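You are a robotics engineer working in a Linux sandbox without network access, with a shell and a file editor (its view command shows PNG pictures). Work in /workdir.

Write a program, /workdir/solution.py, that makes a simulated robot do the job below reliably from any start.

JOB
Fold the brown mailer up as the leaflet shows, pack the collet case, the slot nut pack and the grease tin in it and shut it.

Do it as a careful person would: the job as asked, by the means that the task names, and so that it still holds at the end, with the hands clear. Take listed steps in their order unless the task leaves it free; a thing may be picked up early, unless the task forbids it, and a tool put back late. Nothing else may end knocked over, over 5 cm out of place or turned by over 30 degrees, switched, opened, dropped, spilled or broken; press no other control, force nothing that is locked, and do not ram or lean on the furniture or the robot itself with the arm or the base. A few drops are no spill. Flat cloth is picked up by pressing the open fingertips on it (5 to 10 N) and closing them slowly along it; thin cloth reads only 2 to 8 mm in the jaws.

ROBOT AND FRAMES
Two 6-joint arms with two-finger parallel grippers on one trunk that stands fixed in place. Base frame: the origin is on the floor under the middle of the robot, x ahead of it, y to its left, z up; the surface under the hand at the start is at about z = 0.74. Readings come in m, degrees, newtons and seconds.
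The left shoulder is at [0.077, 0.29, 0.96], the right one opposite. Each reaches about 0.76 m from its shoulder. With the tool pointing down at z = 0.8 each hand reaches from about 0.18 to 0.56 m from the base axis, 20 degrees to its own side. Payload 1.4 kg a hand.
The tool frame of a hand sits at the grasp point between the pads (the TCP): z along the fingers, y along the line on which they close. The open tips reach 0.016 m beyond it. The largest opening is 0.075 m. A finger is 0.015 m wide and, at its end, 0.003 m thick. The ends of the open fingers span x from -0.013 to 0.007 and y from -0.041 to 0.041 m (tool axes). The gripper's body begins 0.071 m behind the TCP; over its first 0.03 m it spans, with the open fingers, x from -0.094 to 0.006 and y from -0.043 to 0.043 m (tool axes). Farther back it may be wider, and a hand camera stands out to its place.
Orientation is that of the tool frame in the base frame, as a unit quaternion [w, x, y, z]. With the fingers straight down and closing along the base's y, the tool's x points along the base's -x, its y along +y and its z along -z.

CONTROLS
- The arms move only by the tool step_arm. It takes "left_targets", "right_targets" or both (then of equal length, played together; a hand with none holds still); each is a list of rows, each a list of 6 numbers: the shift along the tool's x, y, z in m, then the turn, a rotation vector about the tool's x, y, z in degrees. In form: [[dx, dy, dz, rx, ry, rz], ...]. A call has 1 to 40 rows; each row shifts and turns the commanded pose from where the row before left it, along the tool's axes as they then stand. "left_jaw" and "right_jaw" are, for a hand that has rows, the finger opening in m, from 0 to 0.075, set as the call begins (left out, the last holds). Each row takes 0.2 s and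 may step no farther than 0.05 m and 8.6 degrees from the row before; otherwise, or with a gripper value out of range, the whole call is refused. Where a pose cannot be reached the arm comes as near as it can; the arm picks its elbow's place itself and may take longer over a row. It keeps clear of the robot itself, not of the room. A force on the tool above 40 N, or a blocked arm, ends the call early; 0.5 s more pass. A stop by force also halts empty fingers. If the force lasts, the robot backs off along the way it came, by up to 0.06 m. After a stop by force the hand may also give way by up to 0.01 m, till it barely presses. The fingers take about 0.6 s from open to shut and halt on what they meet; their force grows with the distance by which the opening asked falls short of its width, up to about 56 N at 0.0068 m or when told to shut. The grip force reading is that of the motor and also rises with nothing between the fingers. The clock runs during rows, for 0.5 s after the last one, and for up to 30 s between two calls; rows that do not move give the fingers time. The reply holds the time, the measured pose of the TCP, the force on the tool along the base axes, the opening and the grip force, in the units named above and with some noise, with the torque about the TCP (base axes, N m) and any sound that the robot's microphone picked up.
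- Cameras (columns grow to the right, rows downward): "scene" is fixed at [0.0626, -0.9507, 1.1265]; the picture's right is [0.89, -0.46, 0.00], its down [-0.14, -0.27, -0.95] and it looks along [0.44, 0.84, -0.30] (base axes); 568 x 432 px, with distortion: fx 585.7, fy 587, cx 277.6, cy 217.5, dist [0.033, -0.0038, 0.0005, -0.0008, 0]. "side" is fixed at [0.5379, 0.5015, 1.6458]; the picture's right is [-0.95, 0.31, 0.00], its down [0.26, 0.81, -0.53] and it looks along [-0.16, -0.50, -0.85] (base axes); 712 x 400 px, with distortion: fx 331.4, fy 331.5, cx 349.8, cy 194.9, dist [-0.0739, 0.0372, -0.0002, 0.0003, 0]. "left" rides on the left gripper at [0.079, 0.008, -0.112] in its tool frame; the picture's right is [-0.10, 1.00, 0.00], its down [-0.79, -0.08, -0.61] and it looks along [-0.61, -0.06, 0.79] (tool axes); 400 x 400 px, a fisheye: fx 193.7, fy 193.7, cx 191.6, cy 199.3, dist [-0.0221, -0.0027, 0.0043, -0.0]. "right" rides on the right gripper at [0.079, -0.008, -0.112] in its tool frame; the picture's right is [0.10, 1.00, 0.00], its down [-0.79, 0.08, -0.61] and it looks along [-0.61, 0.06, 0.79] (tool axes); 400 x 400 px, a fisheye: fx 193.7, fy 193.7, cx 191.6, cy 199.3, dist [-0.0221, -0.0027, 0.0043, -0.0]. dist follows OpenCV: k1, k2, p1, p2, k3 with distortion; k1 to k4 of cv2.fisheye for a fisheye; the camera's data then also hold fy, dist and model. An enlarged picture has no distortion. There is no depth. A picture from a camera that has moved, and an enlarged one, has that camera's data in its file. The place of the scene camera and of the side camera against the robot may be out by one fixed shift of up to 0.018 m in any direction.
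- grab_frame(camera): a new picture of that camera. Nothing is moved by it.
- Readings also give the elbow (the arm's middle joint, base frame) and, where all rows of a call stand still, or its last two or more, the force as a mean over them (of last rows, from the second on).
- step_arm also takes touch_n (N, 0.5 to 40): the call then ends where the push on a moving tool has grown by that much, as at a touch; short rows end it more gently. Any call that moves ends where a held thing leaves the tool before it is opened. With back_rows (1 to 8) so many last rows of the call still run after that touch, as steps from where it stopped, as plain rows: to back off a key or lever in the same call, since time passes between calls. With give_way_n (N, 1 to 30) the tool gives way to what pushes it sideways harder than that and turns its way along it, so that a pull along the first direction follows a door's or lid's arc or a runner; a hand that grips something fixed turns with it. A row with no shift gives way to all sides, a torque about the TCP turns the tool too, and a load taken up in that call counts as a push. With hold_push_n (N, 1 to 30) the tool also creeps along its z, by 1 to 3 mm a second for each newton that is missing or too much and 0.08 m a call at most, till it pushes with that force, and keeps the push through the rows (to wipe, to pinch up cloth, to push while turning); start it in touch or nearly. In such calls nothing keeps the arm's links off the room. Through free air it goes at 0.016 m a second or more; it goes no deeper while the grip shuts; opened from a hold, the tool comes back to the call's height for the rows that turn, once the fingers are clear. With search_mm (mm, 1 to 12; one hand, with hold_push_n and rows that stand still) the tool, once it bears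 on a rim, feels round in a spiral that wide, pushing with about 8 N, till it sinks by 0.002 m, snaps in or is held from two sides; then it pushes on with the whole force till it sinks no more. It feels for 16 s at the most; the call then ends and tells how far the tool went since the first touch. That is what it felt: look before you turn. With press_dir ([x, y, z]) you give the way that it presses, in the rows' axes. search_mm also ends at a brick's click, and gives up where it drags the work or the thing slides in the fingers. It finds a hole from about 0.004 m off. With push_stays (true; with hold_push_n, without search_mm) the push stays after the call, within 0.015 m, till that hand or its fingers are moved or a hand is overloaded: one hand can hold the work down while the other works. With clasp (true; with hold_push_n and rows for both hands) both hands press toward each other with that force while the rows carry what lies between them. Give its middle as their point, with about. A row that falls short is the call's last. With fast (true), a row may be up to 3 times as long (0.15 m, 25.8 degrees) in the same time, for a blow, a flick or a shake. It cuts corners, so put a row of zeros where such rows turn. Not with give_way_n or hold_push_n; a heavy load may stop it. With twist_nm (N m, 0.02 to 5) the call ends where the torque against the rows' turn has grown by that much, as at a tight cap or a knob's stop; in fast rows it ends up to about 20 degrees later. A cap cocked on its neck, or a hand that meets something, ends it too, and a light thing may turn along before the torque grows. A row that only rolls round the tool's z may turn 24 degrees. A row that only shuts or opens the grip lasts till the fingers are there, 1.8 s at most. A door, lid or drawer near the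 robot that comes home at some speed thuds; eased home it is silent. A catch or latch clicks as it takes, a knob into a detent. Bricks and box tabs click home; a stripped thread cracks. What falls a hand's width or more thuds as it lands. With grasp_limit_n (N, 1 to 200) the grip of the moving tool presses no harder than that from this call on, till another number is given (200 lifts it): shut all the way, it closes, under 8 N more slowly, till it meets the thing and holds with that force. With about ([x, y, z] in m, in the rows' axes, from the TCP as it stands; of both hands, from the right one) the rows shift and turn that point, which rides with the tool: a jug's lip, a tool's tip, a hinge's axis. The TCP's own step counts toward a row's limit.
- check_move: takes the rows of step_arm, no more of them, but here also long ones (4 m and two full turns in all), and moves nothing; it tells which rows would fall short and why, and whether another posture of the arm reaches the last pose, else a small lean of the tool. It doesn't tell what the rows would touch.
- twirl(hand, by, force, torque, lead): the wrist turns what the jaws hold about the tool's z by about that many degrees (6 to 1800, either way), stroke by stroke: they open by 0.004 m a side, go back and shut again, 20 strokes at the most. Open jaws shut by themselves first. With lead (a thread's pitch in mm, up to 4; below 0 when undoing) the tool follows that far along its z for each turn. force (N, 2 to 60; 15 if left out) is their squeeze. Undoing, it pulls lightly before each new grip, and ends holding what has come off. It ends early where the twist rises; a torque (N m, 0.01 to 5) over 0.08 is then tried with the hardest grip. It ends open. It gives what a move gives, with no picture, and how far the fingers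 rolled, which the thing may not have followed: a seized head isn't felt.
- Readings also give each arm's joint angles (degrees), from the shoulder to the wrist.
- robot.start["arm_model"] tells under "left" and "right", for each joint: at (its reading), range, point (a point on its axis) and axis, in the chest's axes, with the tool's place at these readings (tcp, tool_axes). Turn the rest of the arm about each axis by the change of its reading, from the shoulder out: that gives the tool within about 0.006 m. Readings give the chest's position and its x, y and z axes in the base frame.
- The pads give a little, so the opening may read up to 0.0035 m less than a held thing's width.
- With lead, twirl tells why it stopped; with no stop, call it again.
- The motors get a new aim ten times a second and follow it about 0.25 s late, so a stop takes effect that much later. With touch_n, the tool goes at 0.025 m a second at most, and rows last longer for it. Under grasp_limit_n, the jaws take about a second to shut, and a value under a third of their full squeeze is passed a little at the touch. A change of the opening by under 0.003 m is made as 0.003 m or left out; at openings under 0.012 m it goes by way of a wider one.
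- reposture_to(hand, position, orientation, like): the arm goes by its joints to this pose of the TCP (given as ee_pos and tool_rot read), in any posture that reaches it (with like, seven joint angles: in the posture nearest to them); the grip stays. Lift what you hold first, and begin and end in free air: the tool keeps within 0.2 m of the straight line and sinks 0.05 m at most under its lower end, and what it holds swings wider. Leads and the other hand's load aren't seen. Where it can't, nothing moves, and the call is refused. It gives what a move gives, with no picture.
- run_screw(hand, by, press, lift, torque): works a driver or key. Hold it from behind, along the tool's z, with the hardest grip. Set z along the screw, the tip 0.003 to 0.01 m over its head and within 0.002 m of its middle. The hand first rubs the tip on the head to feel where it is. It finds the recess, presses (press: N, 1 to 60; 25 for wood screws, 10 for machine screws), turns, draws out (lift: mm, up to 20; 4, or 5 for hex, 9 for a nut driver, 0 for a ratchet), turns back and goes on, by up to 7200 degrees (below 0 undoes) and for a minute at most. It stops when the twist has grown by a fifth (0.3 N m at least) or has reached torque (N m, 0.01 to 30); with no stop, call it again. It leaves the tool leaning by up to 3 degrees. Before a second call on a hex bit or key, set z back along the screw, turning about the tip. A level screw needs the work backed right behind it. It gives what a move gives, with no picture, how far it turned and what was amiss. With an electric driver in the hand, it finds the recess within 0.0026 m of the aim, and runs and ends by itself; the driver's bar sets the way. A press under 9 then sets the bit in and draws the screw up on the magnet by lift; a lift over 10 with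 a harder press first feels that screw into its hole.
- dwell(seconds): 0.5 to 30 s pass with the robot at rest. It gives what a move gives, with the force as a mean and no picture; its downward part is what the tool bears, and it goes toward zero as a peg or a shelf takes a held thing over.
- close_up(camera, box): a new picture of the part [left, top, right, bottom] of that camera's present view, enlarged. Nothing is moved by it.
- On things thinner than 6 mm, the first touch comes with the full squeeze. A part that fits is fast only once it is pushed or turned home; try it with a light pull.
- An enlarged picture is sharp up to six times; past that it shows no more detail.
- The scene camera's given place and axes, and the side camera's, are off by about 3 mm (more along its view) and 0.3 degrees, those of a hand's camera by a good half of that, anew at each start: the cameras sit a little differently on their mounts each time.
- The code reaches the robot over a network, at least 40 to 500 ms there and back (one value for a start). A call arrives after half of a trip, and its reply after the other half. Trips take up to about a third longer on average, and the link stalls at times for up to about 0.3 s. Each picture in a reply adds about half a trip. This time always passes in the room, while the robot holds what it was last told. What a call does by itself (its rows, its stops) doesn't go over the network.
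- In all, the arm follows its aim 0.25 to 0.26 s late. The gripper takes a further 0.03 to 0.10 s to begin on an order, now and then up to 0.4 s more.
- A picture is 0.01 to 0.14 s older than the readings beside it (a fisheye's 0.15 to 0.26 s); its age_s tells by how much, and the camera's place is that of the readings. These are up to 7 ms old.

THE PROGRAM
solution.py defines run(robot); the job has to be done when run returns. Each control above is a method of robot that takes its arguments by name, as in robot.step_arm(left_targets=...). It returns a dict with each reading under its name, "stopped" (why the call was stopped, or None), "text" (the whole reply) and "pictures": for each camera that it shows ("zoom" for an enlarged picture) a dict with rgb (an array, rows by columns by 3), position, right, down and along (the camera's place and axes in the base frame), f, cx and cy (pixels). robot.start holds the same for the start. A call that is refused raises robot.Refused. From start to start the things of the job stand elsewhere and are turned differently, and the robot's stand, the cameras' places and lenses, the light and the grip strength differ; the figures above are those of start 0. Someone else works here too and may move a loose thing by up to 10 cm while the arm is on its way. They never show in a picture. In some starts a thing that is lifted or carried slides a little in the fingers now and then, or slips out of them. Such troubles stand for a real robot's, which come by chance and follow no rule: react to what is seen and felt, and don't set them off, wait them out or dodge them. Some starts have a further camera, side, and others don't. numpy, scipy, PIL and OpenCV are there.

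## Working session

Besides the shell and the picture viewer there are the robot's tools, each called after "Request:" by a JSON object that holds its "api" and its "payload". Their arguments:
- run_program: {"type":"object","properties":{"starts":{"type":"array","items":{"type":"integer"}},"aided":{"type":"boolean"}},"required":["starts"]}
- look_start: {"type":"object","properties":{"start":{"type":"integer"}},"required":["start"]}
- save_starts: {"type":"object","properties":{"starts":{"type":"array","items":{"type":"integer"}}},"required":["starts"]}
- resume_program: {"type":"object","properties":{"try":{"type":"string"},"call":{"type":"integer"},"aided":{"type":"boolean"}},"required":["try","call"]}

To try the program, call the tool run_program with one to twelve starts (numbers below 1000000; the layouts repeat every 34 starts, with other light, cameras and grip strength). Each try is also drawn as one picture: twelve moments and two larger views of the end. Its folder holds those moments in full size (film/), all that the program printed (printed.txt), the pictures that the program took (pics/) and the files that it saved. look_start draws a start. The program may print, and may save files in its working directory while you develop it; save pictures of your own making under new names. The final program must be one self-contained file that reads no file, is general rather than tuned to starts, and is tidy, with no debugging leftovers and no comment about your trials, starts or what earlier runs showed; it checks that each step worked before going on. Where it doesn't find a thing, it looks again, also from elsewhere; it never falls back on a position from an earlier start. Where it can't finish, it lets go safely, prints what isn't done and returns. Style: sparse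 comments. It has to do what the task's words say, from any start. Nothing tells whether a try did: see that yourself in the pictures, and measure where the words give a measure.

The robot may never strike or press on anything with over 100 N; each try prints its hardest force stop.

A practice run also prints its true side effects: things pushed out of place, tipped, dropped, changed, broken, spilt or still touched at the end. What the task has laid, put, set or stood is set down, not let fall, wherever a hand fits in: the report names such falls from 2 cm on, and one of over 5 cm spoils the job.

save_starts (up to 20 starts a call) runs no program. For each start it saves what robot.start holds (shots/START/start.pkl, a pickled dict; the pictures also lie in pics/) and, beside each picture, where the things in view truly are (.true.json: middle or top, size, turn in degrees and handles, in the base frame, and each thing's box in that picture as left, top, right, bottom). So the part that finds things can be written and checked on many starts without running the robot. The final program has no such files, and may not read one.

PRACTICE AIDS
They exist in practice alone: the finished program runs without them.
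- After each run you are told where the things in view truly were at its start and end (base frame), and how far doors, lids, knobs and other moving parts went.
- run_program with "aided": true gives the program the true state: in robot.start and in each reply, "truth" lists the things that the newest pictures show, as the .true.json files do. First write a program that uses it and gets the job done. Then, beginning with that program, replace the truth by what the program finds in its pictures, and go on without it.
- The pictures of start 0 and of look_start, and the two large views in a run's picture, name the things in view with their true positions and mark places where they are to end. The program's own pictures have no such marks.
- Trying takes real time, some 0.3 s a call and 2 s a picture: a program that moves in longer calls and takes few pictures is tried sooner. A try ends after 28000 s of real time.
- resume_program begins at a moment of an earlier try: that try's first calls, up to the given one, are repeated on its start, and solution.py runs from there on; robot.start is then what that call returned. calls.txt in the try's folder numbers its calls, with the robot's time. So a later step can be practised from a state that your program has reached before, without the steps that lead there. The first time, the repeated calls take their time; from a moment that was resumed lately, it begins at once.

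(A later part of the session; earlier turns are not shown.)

Request:
{"api": "resume_program", "payload": {"try": "043_start9", "call": 125, "aided": true}}

```text
start 9: the program ran to its end; ended at 384 s after 32 calls; force stops 0; side effects: mailer is still touched; picture: runs/044_start9/film.png
truly, at the start (base frame, m): brown mailer middle [0.358, 0.008, 0.741], turned -91.0 degrees; collet case middle [0.331, -0.247, 0.75], turned 106.0 degrees; brown mailer inside top [0.362, 0.008, 0.743], turned -91.0 degrees; slot nut pack middle [0.457, -0.354, 0.751], turned -76.0 degrees; grease tin middle [0.347, 0.286, 0.749], turned -118.0 degrees; brown mailer right inner wall middle [0.354, -0.171, 0.741], turned to 0.0 degrees (shut 90.0, open 0.0); brown mailer right wall top middle [0.354, -0.142, 0.741], turned to 0.0 degrees (shut 90.0, open 0.0); brown mailer left front ear middle [0.281, 0.123, 0.741], turned to -0.0 degrees (shut 90.0, open 0.0); brown mailer left outer wall middle [0.361, 0.128, 0.741], turned to -0.0 degrees (shut 90.0, open 0.0); brown mailer left wall top middle [0.361, 0.158, 0.741], turned to 0.0 degrees (shut 90.0, open 0.0); brown mailer right outer wall middle [0.355, -0.112, 0.741], turned to -0.0 degrees (shut 90.0, open 0.0); brown mailer left inner wall middle [0.362, 0.187, 0.741], turned to 0.0 degrees (shut 90.0, open 0.0); brown mailer front wall middle [0.278, 0.01, 0.741], turned to 0.0 degrees (shut 90.0, open 0.0); brown mailer right front ear middle [0.276, -0.104, 0.741], turned to -0.0 degrees (shut 90.0, open 0.0); brown mailer right back ear middle [0.434, -0.107, 0.741], turned to 0.0 degrees (shut 90.0, open 0.0); brown mailer left back ear middle [0.44, 0.12, 0.741], turned to 0.0 degrees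 (shut 90.0, open 0.0)
truly, at the end (base frame, m): brown mailer middle [0.399, 0.035, 0.741], turned -87.0 degrees; collet case middle [0.331, -0.247, 0.75], turned 106.0 degrees; brown mailer inside top [0.403, 0.035, 0.743], turned -87.0 degrees; slot nut pack middle [0.457, -0.354, 0.751], turned -76.0 degrees; grease tin middle [0.347, 0.286, 0.749], turned -118.0 degrees; brown mailer left inner wall middle [0.394, 0.137, 0.801], turned to 63.9 degrees (shut 90.0, open 0.0); brown mailer back wall middle [0.458, 0.038, 0.768], turned to 79.6 degrees (shut 90.0, open 0.0); brown mailer front wall middle [0.342, 0.032, 0.767], turned to 82.3 degrees (shut 90.0, open 0.0); brown mailer right back ear middle [0.44, -0.057, 0.77], turned to 79.0 degrees (shut 90.0, open 0.0); brown mailer right front ear middle [0.37, -0.06, 0.77], turned to 83.2 degrees (shut 90.0, open 0.0); brown mailer left wall top middle [0.392, 0.16, 0.787], turned to 39.1 degrees (shut 90.0, open 0.0); brown mailer left front ear middle [0.36, 0.125, 0.77], turned to 83.7 degrees (shut 90.0, open 0.0); brown mailer left outer wall middle [0.393, 0.144, 0.763], turned to 52.1 degrees (shut 90.0, open 0.0); brown mailer right outer wall middle [0.406, -0.085, 0.742], turned to 0.5 degrees (shut 90.0, open 0.0); brown mailer left back ear middle [0.43, 0.131, 0.77], turned to 79.1 degrees (shut 90.0, open 0.0); brown mailer left lid wing middle [0.466, 0.14, 0.846], turned to 2.2 degrees (shut 90.0, open 0.0)
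truly, parts that move: brown mailer right inner wall turns from 90 (shut) to 0 (open) degrees: 0 at the start, 0 to 0.1 on the way, 0.1 at the end; brown mailer right wall top turns from 90 (shut) to 0 (open) degrees: 0 at the start, 0 to 1.1 on the way, 1.1 at the end; brown mailer left front ear turns from 90 (shut) to 0 (open) degrees: -0 at the start, -0 to 108.5 on the way, 83.7 at the end; brown mailer left outer wall turns from 90 (shut) to 0 (open) degrees: -0 at the start, -0 to 92.6 on the way, 52.1 at the end; brown mailer left wall top turns from 90 (shut) to 0 (open) degrees: 0 at the start, 0 to 73.1 on the way, 39.1 at the end; brown mailer right outer wall turns from 90 (shut) to 0 (open) degrees: -0 at the start, -0 to 0.6 on the way, 0.5 at the end; brown mailer left inner wall turns from 90 (shut) to 0 (open) degrees: 0 at the start, 0 to 111 on the way, 63.9 at the end; brown mailer front wall turns from 90 (shut) to 0 (open) degrees: 0 at the start, 0 to 85.5 on the way, 82.3 at the end
7] scooped at [-136   -3   87] F [ 2 -1  1] w32.0 | 399,35 y-86.7 t0 front=82 back=80 feL=84 beL=79 wingL=2 outerL=51 topL=20 innerL=11 feR=83 beR=79
[141] (70, 24, 35, 30, 12, 1, 28) at [-119    0   86] F [ 1 -1  0] w12.0 | 399,35 y-86.8 t0 front=82 back=78 feL=84 beL=82 wingL=2 outerL=65 topL=22 innerL=12 feR=83 beR=79
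[142] (88, 30, 22, 32, 24, 1.5, 24) at [-95   0  84] F [1 1 1] w23.9 | 399,35 y-86.8 t0 front=82 back=77 feL=89 beL=89 wingL=2 outerL=87 topL=21 innerL=12 feR=83 beR=79
[143] (85, 60, 15, 35, 36, 4, 20) at [-91   0  75] F [ 1  0 -4] w35.9 | 399,35 y-86.7 t0 front=82 back=77 feL=90 beL=92 wingL=2 outerL=90 topL=31 innerL=17 feR=83 beR=79
[144] (70, 92, 12, 36, 46, 5, 20) at [-104    0   66] F [ 0  0 -6] w46.0 | 399,35 y-86.7 t0 front=82 back=77 feL=90 beL=92 wingL=2 outerL=90 topL=37 innerL=16 feR=83 beR=79
[145] (62, 118, 12, 36, 46, 5.5, 20) at [-109    2   60] F [-1  1 -9] w46.1 | 399,35 y-86.7 t0 front=82 back=77 feL=90 beL=92 wingL=2 outerL=90 topL=45 innerL=14 feR=83 beR=79
[146] (75, 112, 5, 36, 46, 4, 22) at [-106    0   60] F [ 1  2 -6] w45.8 | 399,35 y-86.7 t0 front=82 back=77 feL=90 beL=96 wingL=2 outerL=90 topL=62 innerL=15 feR=83 beR=79
[147] (90, 110, 0, 36, 46, 3.5, 26) at [-104   -2   61] F [  3   3 -11] w45.6 | 399,35 y-86.7 t0 front=82 back=78 feL=90 beL=98 wingL=2 outerL=91 topL=69 innerL=22 feR=83 beR=79
[148] (90, 130, 0, 36, 46, 3, 32) at [-104   -1   59] F [  5   9 -22] w45.4 | 399,35 y-86.7 t0 front=82 back=78 feL=91 beL=99 wingL=2 outerL=91 topL=73 innerL=28 feR=83 beR=79
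[149] (90, 145, 0, 36, 40, 3, 36) at [-102   -2   54] F [  3  13 -27] w40.0 | 399,35 y-86.7 t0 front=82 back=80 feL=108 beL=103 wingL=2 outerL=93 topL=73 innerL=29 feR=83 beR=79
saved p at call 149
[150] shut at [-88  11  36] F [ 0  0 -5] w13.3 | 399,35 y-86.7 t0 front=82 back=80 feL=89 beL=90 wingL=2 outerL=90 topL=68 innerL=101 feR=83 beR=79
[151] down at [-89  10  30] F [  1   1 -12] w9.4 | 399,35 y-86.7 t0 front=82 back=81 feL=90 beL=90 wingL=2 outerL=90 topL=69 innerL=110 feR=83 beR=79
[152] hard at [-90  11  30] F [  0   1 -13] w8.4 | 399,35 y-86.7 t0 front=82 back=82 feL=90 beL=90 wingL=2 outerL=90 topL=69 innerL=111 feR=83 beR=79
[153] soft at [-90  11  29] F [  0   1 -11] w9.2 | 399,35 y-86.7 t0 front=82 back=82 feL=90 beL=90 wingL=2 outerL=90 topL=69 innerL=111 feR=83 beR=79
[156] out at [-92 -21  89] F [ 0 -1  2] w30.2 | 399,35 y-86.7 t0 front=82 back=80 feL=84 beL=79 wingL=2 outerL=52 topL=39 innerL=64 feR=83 beR=79
saved e at call 157
```

```bash
cd /workdir; ls; ls src dev runs | head -100; wc -l src/*.py dev/*.py; cat dev/b.sh
```

```text
__pycache__
dev
pics
runs
shots
solution.py
src
start0
tmp
dev:
aid.py
b.sh
cam.py
e1.py
e2.py
e3.py
e4.py
geo.py
lib0.py
mk.sh
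model.py
mont.py
x1.py
x2.py

runs:
003_start0
004_start0
005_start9
006_start9
007_start9
008_start9
009_start9
010_start9
011_start9
012_start9
013_start9
014_start9
015_start9
016_start9
017_start9
018_start9
019_start9
020_start9
021_start9
022_start9
023_start9
024_start9
025_start9
026_start9
027_start9
028_start9
029_start9
030_start9
031_start9
032_start9
033_start9
034_start9
035_start9
036_start9
037_start9
038_start9
039_start9
040_start9
041_start9
042_start9
043_start9
044_start9

src:
a_geom.py
b_model.py
c_robot.py
e_steps.py
  131 src/a_geom.py
   49 src/b_model.py
  211 src/c_robot.py
  244 src/e_steps.py
   69 dev/aid.py
   20 dev/cam.py
   18 dev/e1.py
   31 dev/e2.py
   27 dev/e3.py
   17 dev/e4.py
  112 dev/geo.py
  109 dev/lib0.py
   54 dev/model.py
   13 dev/mont.py
    4 dev/x1.py
    6 dev/x2.py
 1115 total
#!/bin/bash
cd /workdir; cat src/*.py dev/aid.py "$@" > solution.py; python3 -m py_compile solution.py && echo ok
```

```bash
cd /workdir; cat src/a_geom.py src/b_model.py src/c_robot.py
```

```text
"""Fold the roll-end mailer, pack the three things in it and shut it.

Lengths are in mm and angles in degrees; world z is 0 on the table top.
"""
import re

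import cv2
import numpy as np
from scipy.ndimage import map_coordinates
from scipy.spatial.transform import Rotation

A = np.array
TABLE = A([0, 0, 740.])
UP = A([0, 0, 1.])


class Trouble(Exception):
    """A step cannot be finished."""


# ---------------------------------------------------------------- geometry
def sin(a):
    return np.sin(np.radians(a))


def cos(a):
    return np.cos(np.radians(a))


def unit(v):
    return A(v, float) / np.linalg.norm(v)


def wrap(a):
    return (a + 180) % 360 - 180


def rot(v):
    return cv2.Rodrigues(np.radians(A(v, float)))[0]


def rotvec(R):
    return np.degrees(Rotation.from_matrix(R).as_rotvec())


def Rx(a):
    return rot([a, 0, 0])


def Ry(a):
    return rot([0, a, 0])


def Rz(a):
    return rot([0, 0, a])


def aim(z, x):
    """Tool orientation with the fingers along z and the camera toward x."""
    z = unit(z)
    x = unit(x - z * np.dot(x, z))
    return np.c_[x, np.cross(z, x), z]


# ---------------------------------------------------------------- arm kinematics
LEFT, RIGHT = 1, -1
DOWN = np.diag([-1., 1, -1])
FLANGE = A([[0, 0, 1.], [0, 1, 0], [-1, 0, 0]])
WRIST = A([44, 0, 166.5])
LOW = A([-148, -88, 2, -88, 2, -118.])
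HIGH = A([173, 118, 175, 88, 178, 118.])
STIFFNESS = A([80, 80, 80, 10, 10, 10.]) * 1000 * np.pi / 180


def forward(side, q):
    """Tool place and orientation, and a point and the axis of each joint."""
    p = A([60, 300 * side, 220.])
    points, axes = [p], [-side * UP]
    R = Rz(-side * q[0])
    for link, bend in (((20, 0, 0), q[1]), ((0, 0, 264), q[2] - 90), ((245, 0, 60), q[3])):
        p = p + R @ link
        points.append(p)
        axes.append(R[:, 1])
        R = R @ Ry(bend)
    p = p + R[:, 0] * 74
    axes.append(side * R[:, 2])
    R = R @ Rz(side * (q[4] - 90))
    axes.append(-side * R[:, 0])
    R = R @ Rx(-side * q[5]) @ FLANGE
    return p + R @ WRIST, R, A(points + [p, p]), A(axes)


def inverse(side, p, R):
    """Joint angles for a tool pose; out of reach, the third is below its range."""
    w = p - R @ WRIST - [60, 300 * side, 220]
    turn = np.degrees(np.arctan2(w[1], w[0]))
    M = Rz(-turn) @ R @ FLANGE.T
    pitch = np.arctan2(-M[2, 0], M[0, 0])
    r, z = np.hypot(w[0], w[1]) - 20 - 74 * np.cos(pitch), w[2] + 74 * np.sin(pitch)
    upper, lower = 264, np.hypot(245, 60)
    c = (r * r + z * z - upper ** 2 - lower ** 2) / (2 * upper * lower)
    elbow = np.arccos(np.clip(c, -1, 1))
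    q2 = np.arctan2(r, z) - np.arctan2(lower * np.sin(elbow), upper + lower * np.cos(elbow))
    q3 = elbow + np.arctan2(60, 245)
    q = np.degrees([0, q2, q3, pitch - q2 - q3 + np.pi / 2, np.pi / 2 + side * np.arcsin(np.clip(M[1, 0], -1, 1)),
                    -side * np.arctan2(-M[1, 2], M[1, 1])])
    q[0] = -side * turn
    if c > 1:
        q[2] = -100 * (c - 1)
    return q


def leeway(side, p, R):
    """Degrees left to the nearest joint limit or to the stretched arm."""
    q = inverse(side, p, R)
    return min((q - LOW).min(), (HIGH - q).min(), q[2] - 24)


def lean(toward, tilt, camera):
    """Fingers down, the wrist tilted toward one compass angle and the camera turned toward another."""
    return rot(tilt * A([-sin(toward), cos(toward), 0])) @ Rz(camera + 180) @ DOWN


def askew(outward, tilt, camera, dip):
    """Jaws along a compass direction and tilted that way, then dipped toward the camera."""
    return rot(dip * A([-sin(camera), cos(camera), 0])) @ lean(outward, tilt, camera)


def fingertip(R, way, jaw):
    """Lower corner of the pad of that finger which lies toward `way`."""
    return A([6, np.sign(R[:, 1] @ way) * jaw / 2, 16])


# ---------------------------------------------------------------- the mailer
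# Its frame: u along the length, v toward the lid, z up. L is the end with u < 0.
def _mirror(outline):
    return [(-u, v) for u, v in outline[::-1]]


def _both(outline):
    return outline + _mirror(outline)


def _panels():
    ear = [(90, 57), (136.5, 57), (140, 60.5), (140, 88.5), (115.5, 102.6), (90, 105)]
    wing = [(82, 108.5), (95, 111), (104, 118), (114, 131), (125.8, 154), (125.8, 189), (82, 204.5)]
    panels = {
        'base': (None, (0, 0), (0, 1), _both([(93.2, -54), (93.2, 54)])),
        'front': ('base', (0, -54), (0, -1), _both([(90, -106.6), (90, -54)])),
        'back': ('base', (0, 54), (0, 1), _both([(90, 54), (90, 107.1)])),
        'lid': ('back', (0, 107.1), (0, 1), _both([(82, 107.1), (82, 211.7)])),
        'tuck': ('lid', (0, 211.7), (0, 1), _both([(77.3, 211.7), (77.3, 240), (74, 248), (68, 254.5), (56, 257.3)]))}
    for end, s in (('L', -1), ('R', 1)):
        for name, parent, crease, outline in (
                ('front ear', 'front', 90, [(u, -v) for u, v in ear[::-1]]),
                ('back ear', 'back', 90, ear),
                ('wing', 'lid', 82, wing),
                ('outer', 'base', 93.2, [(93.2, -55.3), (146.3, -55.3), (146.3, 55.3), (93.2, 55.3)]),
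                ('top', 'outer' + end, 146.3, [(146.3, -52), (153.1, -51.6), (153.1, 51.6), (146.3, 52)]),
                ('inner', 'top' + end, 153.1, [(153.1, -51.6), (204.2, -48.3), (204.2, 48.3), (153.1, 51.6)])):
            panels[name + end] = parent, (crease * s, 0), (s, 0), outline if s > 0 else _mirror(outline)
    return panels


# name: parent, point on the crease, way from the crease to the free edge, outline
PANELS = _panels()
NAMES = list(PANELS)
CREASES = NAMES[1:]
HALF = 1.5


def panel_frames(angles):
    """Rotation and shift that take each panel's flat (u, v, 0) into the mailer's frame."""
    frames = {'base': (np.eye(3), UP * HALF)}
    for name in CREASES:
        parent, (u, v), (du, dv), _ = PANELS[name]
        R, t = frames[parent]
        turn, p = rot(A([dv, -du, 0]) * angles.get(name, 0.)), A([u, v, 0.])
        frames[name] = R @ turn, t + R @ (p - turn @ p)
    return frames


# ---------------------------------------------------------------- the arms
BACKLASH = A([.16, .04, 0, .03, .08, .03])
SAG = A([0, .04, .085, .34, .3, 0]) * 9.8e-3
BENCH = A([380, 0, 0.])
TIP = A([0, 0, 16.])
NO_FORCE = np.zeros(3)


def true_pose(side, q, way, fix):
    """Where the tool is at joint readings q; fix holds joint, base and wrist offsets."""
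    p, R, points, axes = forward(side, q)
    weight = np.zeros(6)
    for centre, kg, last in (((points[1] + points[2]) / 2, 1.5, 2), ((points[2] + points[3]) / 2, 1., 3),
                             (points[4], .8, 4), (p - R @ [30, 0, 90], .6, 6)):
        lever = centre - points[:last]
        weight[:last] += kg * (axes[:last, 1] * lever[:, 0] - axes[:last, 0] * lever[:, 1])
    p, R = forward(side, q + fix[:6] + SAG * weight - BACKLASH * way)[:2]
    tilt = rot(fix[9:12])
    return BENCH + tilt @ (p + R @ fix[12:15] - BENCH) + fix[6:9], tilt @ R @ rot(fix[15:])


class Arm:
    """One arm: its calibration, its joint friction and the pose last commanded."""

    def __init__(self, name, side, reading):
        self.name, self.side = name, side
        self.fix = np.zeros(18)
        self.tips = np.zeros(3)
        self.lag = {1: A([.22, .55, .55, .3, .55, .43]), -1: A([.22, 1.05, .3, .65, .38, .5])}
        self.way = np.zeros(6)
        self.q = None
        self.read(reading)
        self.jaw, self.adrift = self.width, False
        self.reset()

    def read(self, reading):
        w, x, y, z = reading[self.name + '_tool_rot']
        self.shown = A(reading[self.name + '_ee_pos']) * 1000 - TABLE, Rotation.from_quat([x, y, z, w]).as_matrix()
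        self.q = inverse(self.side, *self.shown)
        self.width = reading[self.name + '_width'] * 1000
        self.force = A(reading.get(self.name + '_mean force', reading[self.name + '_wrist_force']))

    def reset(self):
        self.sent, self.goal, self.trim = self.shown, self.q, np.zeros(6)
        self.push = NO_FORCE

    def pose(self, q=None):
        p, R = true_pose(self.side, self.q if q is None else q, self.way, self.fix)
        return p + R @ self.tips, R

    def point(self, at=TIP):
        p, R = self.pose()
        return p + R @ at

    def solve(self, p, R):
        """Joint readings at which the tool truly has this pose."""
        pa, Ra = p, R
        for _ in range(3):
            q = inverse(self.side, pa, Ra)
            pt, Rt = self.pose(q)
            pa, Ra = pa + p - pt, R @ Rt.T @ Ra
        return inverse(self.side, pa, Ra)

    def row(self, q, at=TIP, push=NO_FORCE):
        """Command that brings the joints to q against their friction, while the tool point pushes."""
        step = q - self.goal
        turned = (abs(step) > .06) & (np.sign(step) != self.way)
        self.way = np.where(turned, np.sign(step), self.way)
        self.trim = np.where(turned, 0, self.trim)
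        self.goal, self.push = q, push
        p, R, points, axes = forward(self.side, q)
        load = np.cross(axes, p + R @ at - points) @ push / STIFFNESS
        lead = np.where(self.way > 0, self.lag[1], self.lag[-1]) * self.way
        return forward(self.side, np.clip(q + load + lead + self.trim, LOW - 1, HIGH + 1))[:2]


class Pose:
    """The tool point `at` (tool axes) at `place` with orientation R, pushing with `push` newtons."""

    def __init__(self, place, R, at=TIP, push=NO_FORCE):
        self.place, self.R, self.at, self.push = A(place, float), R, A(at, float), A(push, float)

    def tool(self):
        return self.place - self.R @ self.at, self.R


class Rig:
    """Both arms, moved along true world poses."""

    def __init__(self, robot):
        self.robot = robot
        self.left, self.right = Arm('left', LEFT, robot.start), Arm('right', RIGHT, robot.start)
        self.arms = self.left, self.right
        self.reading = robot.start

    def call(self, control, **arguments):
        reply = getattr(self.robot, control)(**arguments)
        if 'left_ee_pos' in reply:
            self.reading = reply
            for arm in self.arms:
                arm.read(reply)
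        return reply

    def send(self, poses, jaws=None, **options):
        """Play lists of commanded poses, one list for each arm; False if the robot stopped short."""
        poses = {arm: list(seq) for arm, seq in poses.items()}
        count = max(map(len, poses.values()))
        rows, path = {arm: [] for arm in poses}, {arm: [arm.sent] for arm in poses}
        for i in range(count):
            steps = {arm: (path[arm][-1], seq[min(i, len(seq) - 1)]) for arm, seq in poses.items()}
            n = max(1 + int(max(np.linalg.norm(p - p0) / 48, np.linalg.norm(rotvec(R0.T @ R)) / 8.3))
                    for (p0, R0), (p, R) in steps.values())
            for arm, ((p0, R0), (p, R)) in steps.items():
                turn = rotvec(R0.T @ R) / n
                for k in range(1, n + 1):
                    rows[arm].append(np.r_[path[arm][-1][1].T @ (p - p0) / n / 1000, turn].tolist())
                    path[arm].append((p0 + (p - p0) * k / n, R0 @ rot(turn * k)))
        for arm, jaw in (jaws or {}).items():
            arm.jaw = float(np.clip(jaw, 0, 75))
            options[arm.name + '_jaw'] = arm.jaw / 1000
        for first in range(0, max(map(len, rows.values())), 40):
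            targets = {arm.name + '_targets': seq[first:first + 40] for arm, seq in rows.items()}
            reply = self.call('step_arm', **targets, **options)
            short = re.search(r'out of reach.*?row (\d+)', reply['text'])
            if reply['stopped'] or short:
                for arm in poses:
                    arm.reset()
                    arm.adrift = True
                    if not reply['stopped']:
                        arm.sent = path[arm][first + int(short[1]) - 1]
                return False
        for arm in poses:
            arm.sent = path[arm][-1]
        return True

    def lines(self, paths, speed=100, jaws=None, rest=1, **options):
        """Straight lines through each arm's waypoints, in step, at `speed` mm a second."""
        rows = {arm: [] for arm in paths}
        last = {arm: (*arm.pose(arm.goal), arm.push) for arm in paths}
        for goals in zip(*paths.values()):
            legs, n = {}, 1
            for arm, goal in zip(paths, goals):
                p0, R0, push0 = last[arm]
                start, turn = p0 + R0 @ goal.at, rotvec(R0.T @ goal.R)
                legs[arm], last[arm] = (goal, start, R0, turn, push0), (*goal.tool(), goal.push)
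                n = max(n, 1 + int(max(np.linalg.norm(goal.place - start) / (speed * .2),
                                       np.linalg.norm(turn) / min(6, 2 + speed / 25),
                                       np.linalg.norm(goal.push - push0) / (.8 + .25 * np.linalg.norm(push0)))))
            for arm, (goal, start, R0, turn, push0) in legs.items():
                for s in np.arange(1, n + 1) / n:
                    R = R0 @ rot(turn * s)
                    q = arm.solve(start + (goal.place - start) * s - R @ goal.at, R)
                    if min((q - LOW).min(), (HIGH - q).min()) < -4:
                        raise Trouble(f'the {arm.name} arm cannot reach')
                    rows[arm].append(arm.row(q, goal.at, push0 + (goal.push - push0) * s))
        return self.send({arm: seq + seq[-1:] * rest for arm, seq in rows.items()}, jaws, **options)

    def move(self, arm, *waypoints, jaw=None, **options):
        return self.lines({arm: waypoints}, jaws=None if jaw is None else {arm: jaw}, **options)

    def swing(self, goals, jaws=None, rest=1):
        """Joint-wise move through free air to one pose for each arm."""
        poses = {}
        for arm, goal in goals.items():
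            self.resync(arm)
            q0, (p, R) = arm.goal, goal.tool()
            q1 = arm.solve(p, R)
            n = 1 + int(max(abs(q1 - q0).max() / 7, np.linalg.norm(p - arm.pose(q0)[0]) / 35))
            rows = [arm.row(q0 + (q1 - q0) * s) for s in np.arange(1, n + 1) / n]
            poses[arm] = rows + rows[-1:] * rest
        return self.send(poses, jaws)

    def resync(self, arm):
        """After a stop the robot's command is only roughly known: set it outright, in free air."""
        if arm.adrift:
            p, R = arm.shown
            x, y, z, w = Rotation.from_matrix(R).as_quat()
            try:
                reply = self.call('reposture_to', hand=arm.name, position=((p + TABLE + UP * 8) / 1000).tolist(),
                                  orientation=[w, x, y, z], like=np.insert(arm.q, 2, 0).tolist())
            except self.robot.Refused:
                return
            arm.reset()
            if not reply['stopped']:
                arm.sent, arm.adrift = (p + UP * 8, R), False

    def settle(self, arm, within=1.):
        """Take out what joint friction has left of the error, in free air."""
        for _ in range(3):
            goal = arm.goal
            error = goal - arm.q
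            if np.linalg.norm(arm.pose(goal)[0] - arm.pose()[0]) < within or abs(error).max() > 3:
                return
            short = np.sign(error) == arm.way
            arm.trim = arm.trim + np.where(short, error, 0)
            arm.goal = np.where(short | (abs(error) < .12), goal, arm.q)
            self.send({arm: [arm.row(goal)] * 2})

    def learn_lag(self, arm):
        """After a move through free air, see how far each joint trails its command."""
        behind = (inverse(arm.side, *arm.sent) - arm.q) * arm.way
        for way, lag in arm.lag.items():
            lag += np.where(arm.way == way, np.clip(behind - lag, -.6, .6) * .25, 0)

    def grip(self, arm, jaw, rows=4, **options):
        return self.send({arm: [arm.sent] * rows}, {arm: jaw}, **options)

    def wait(self, seconds):
        self.call('dwell', seconds=seconds)
```

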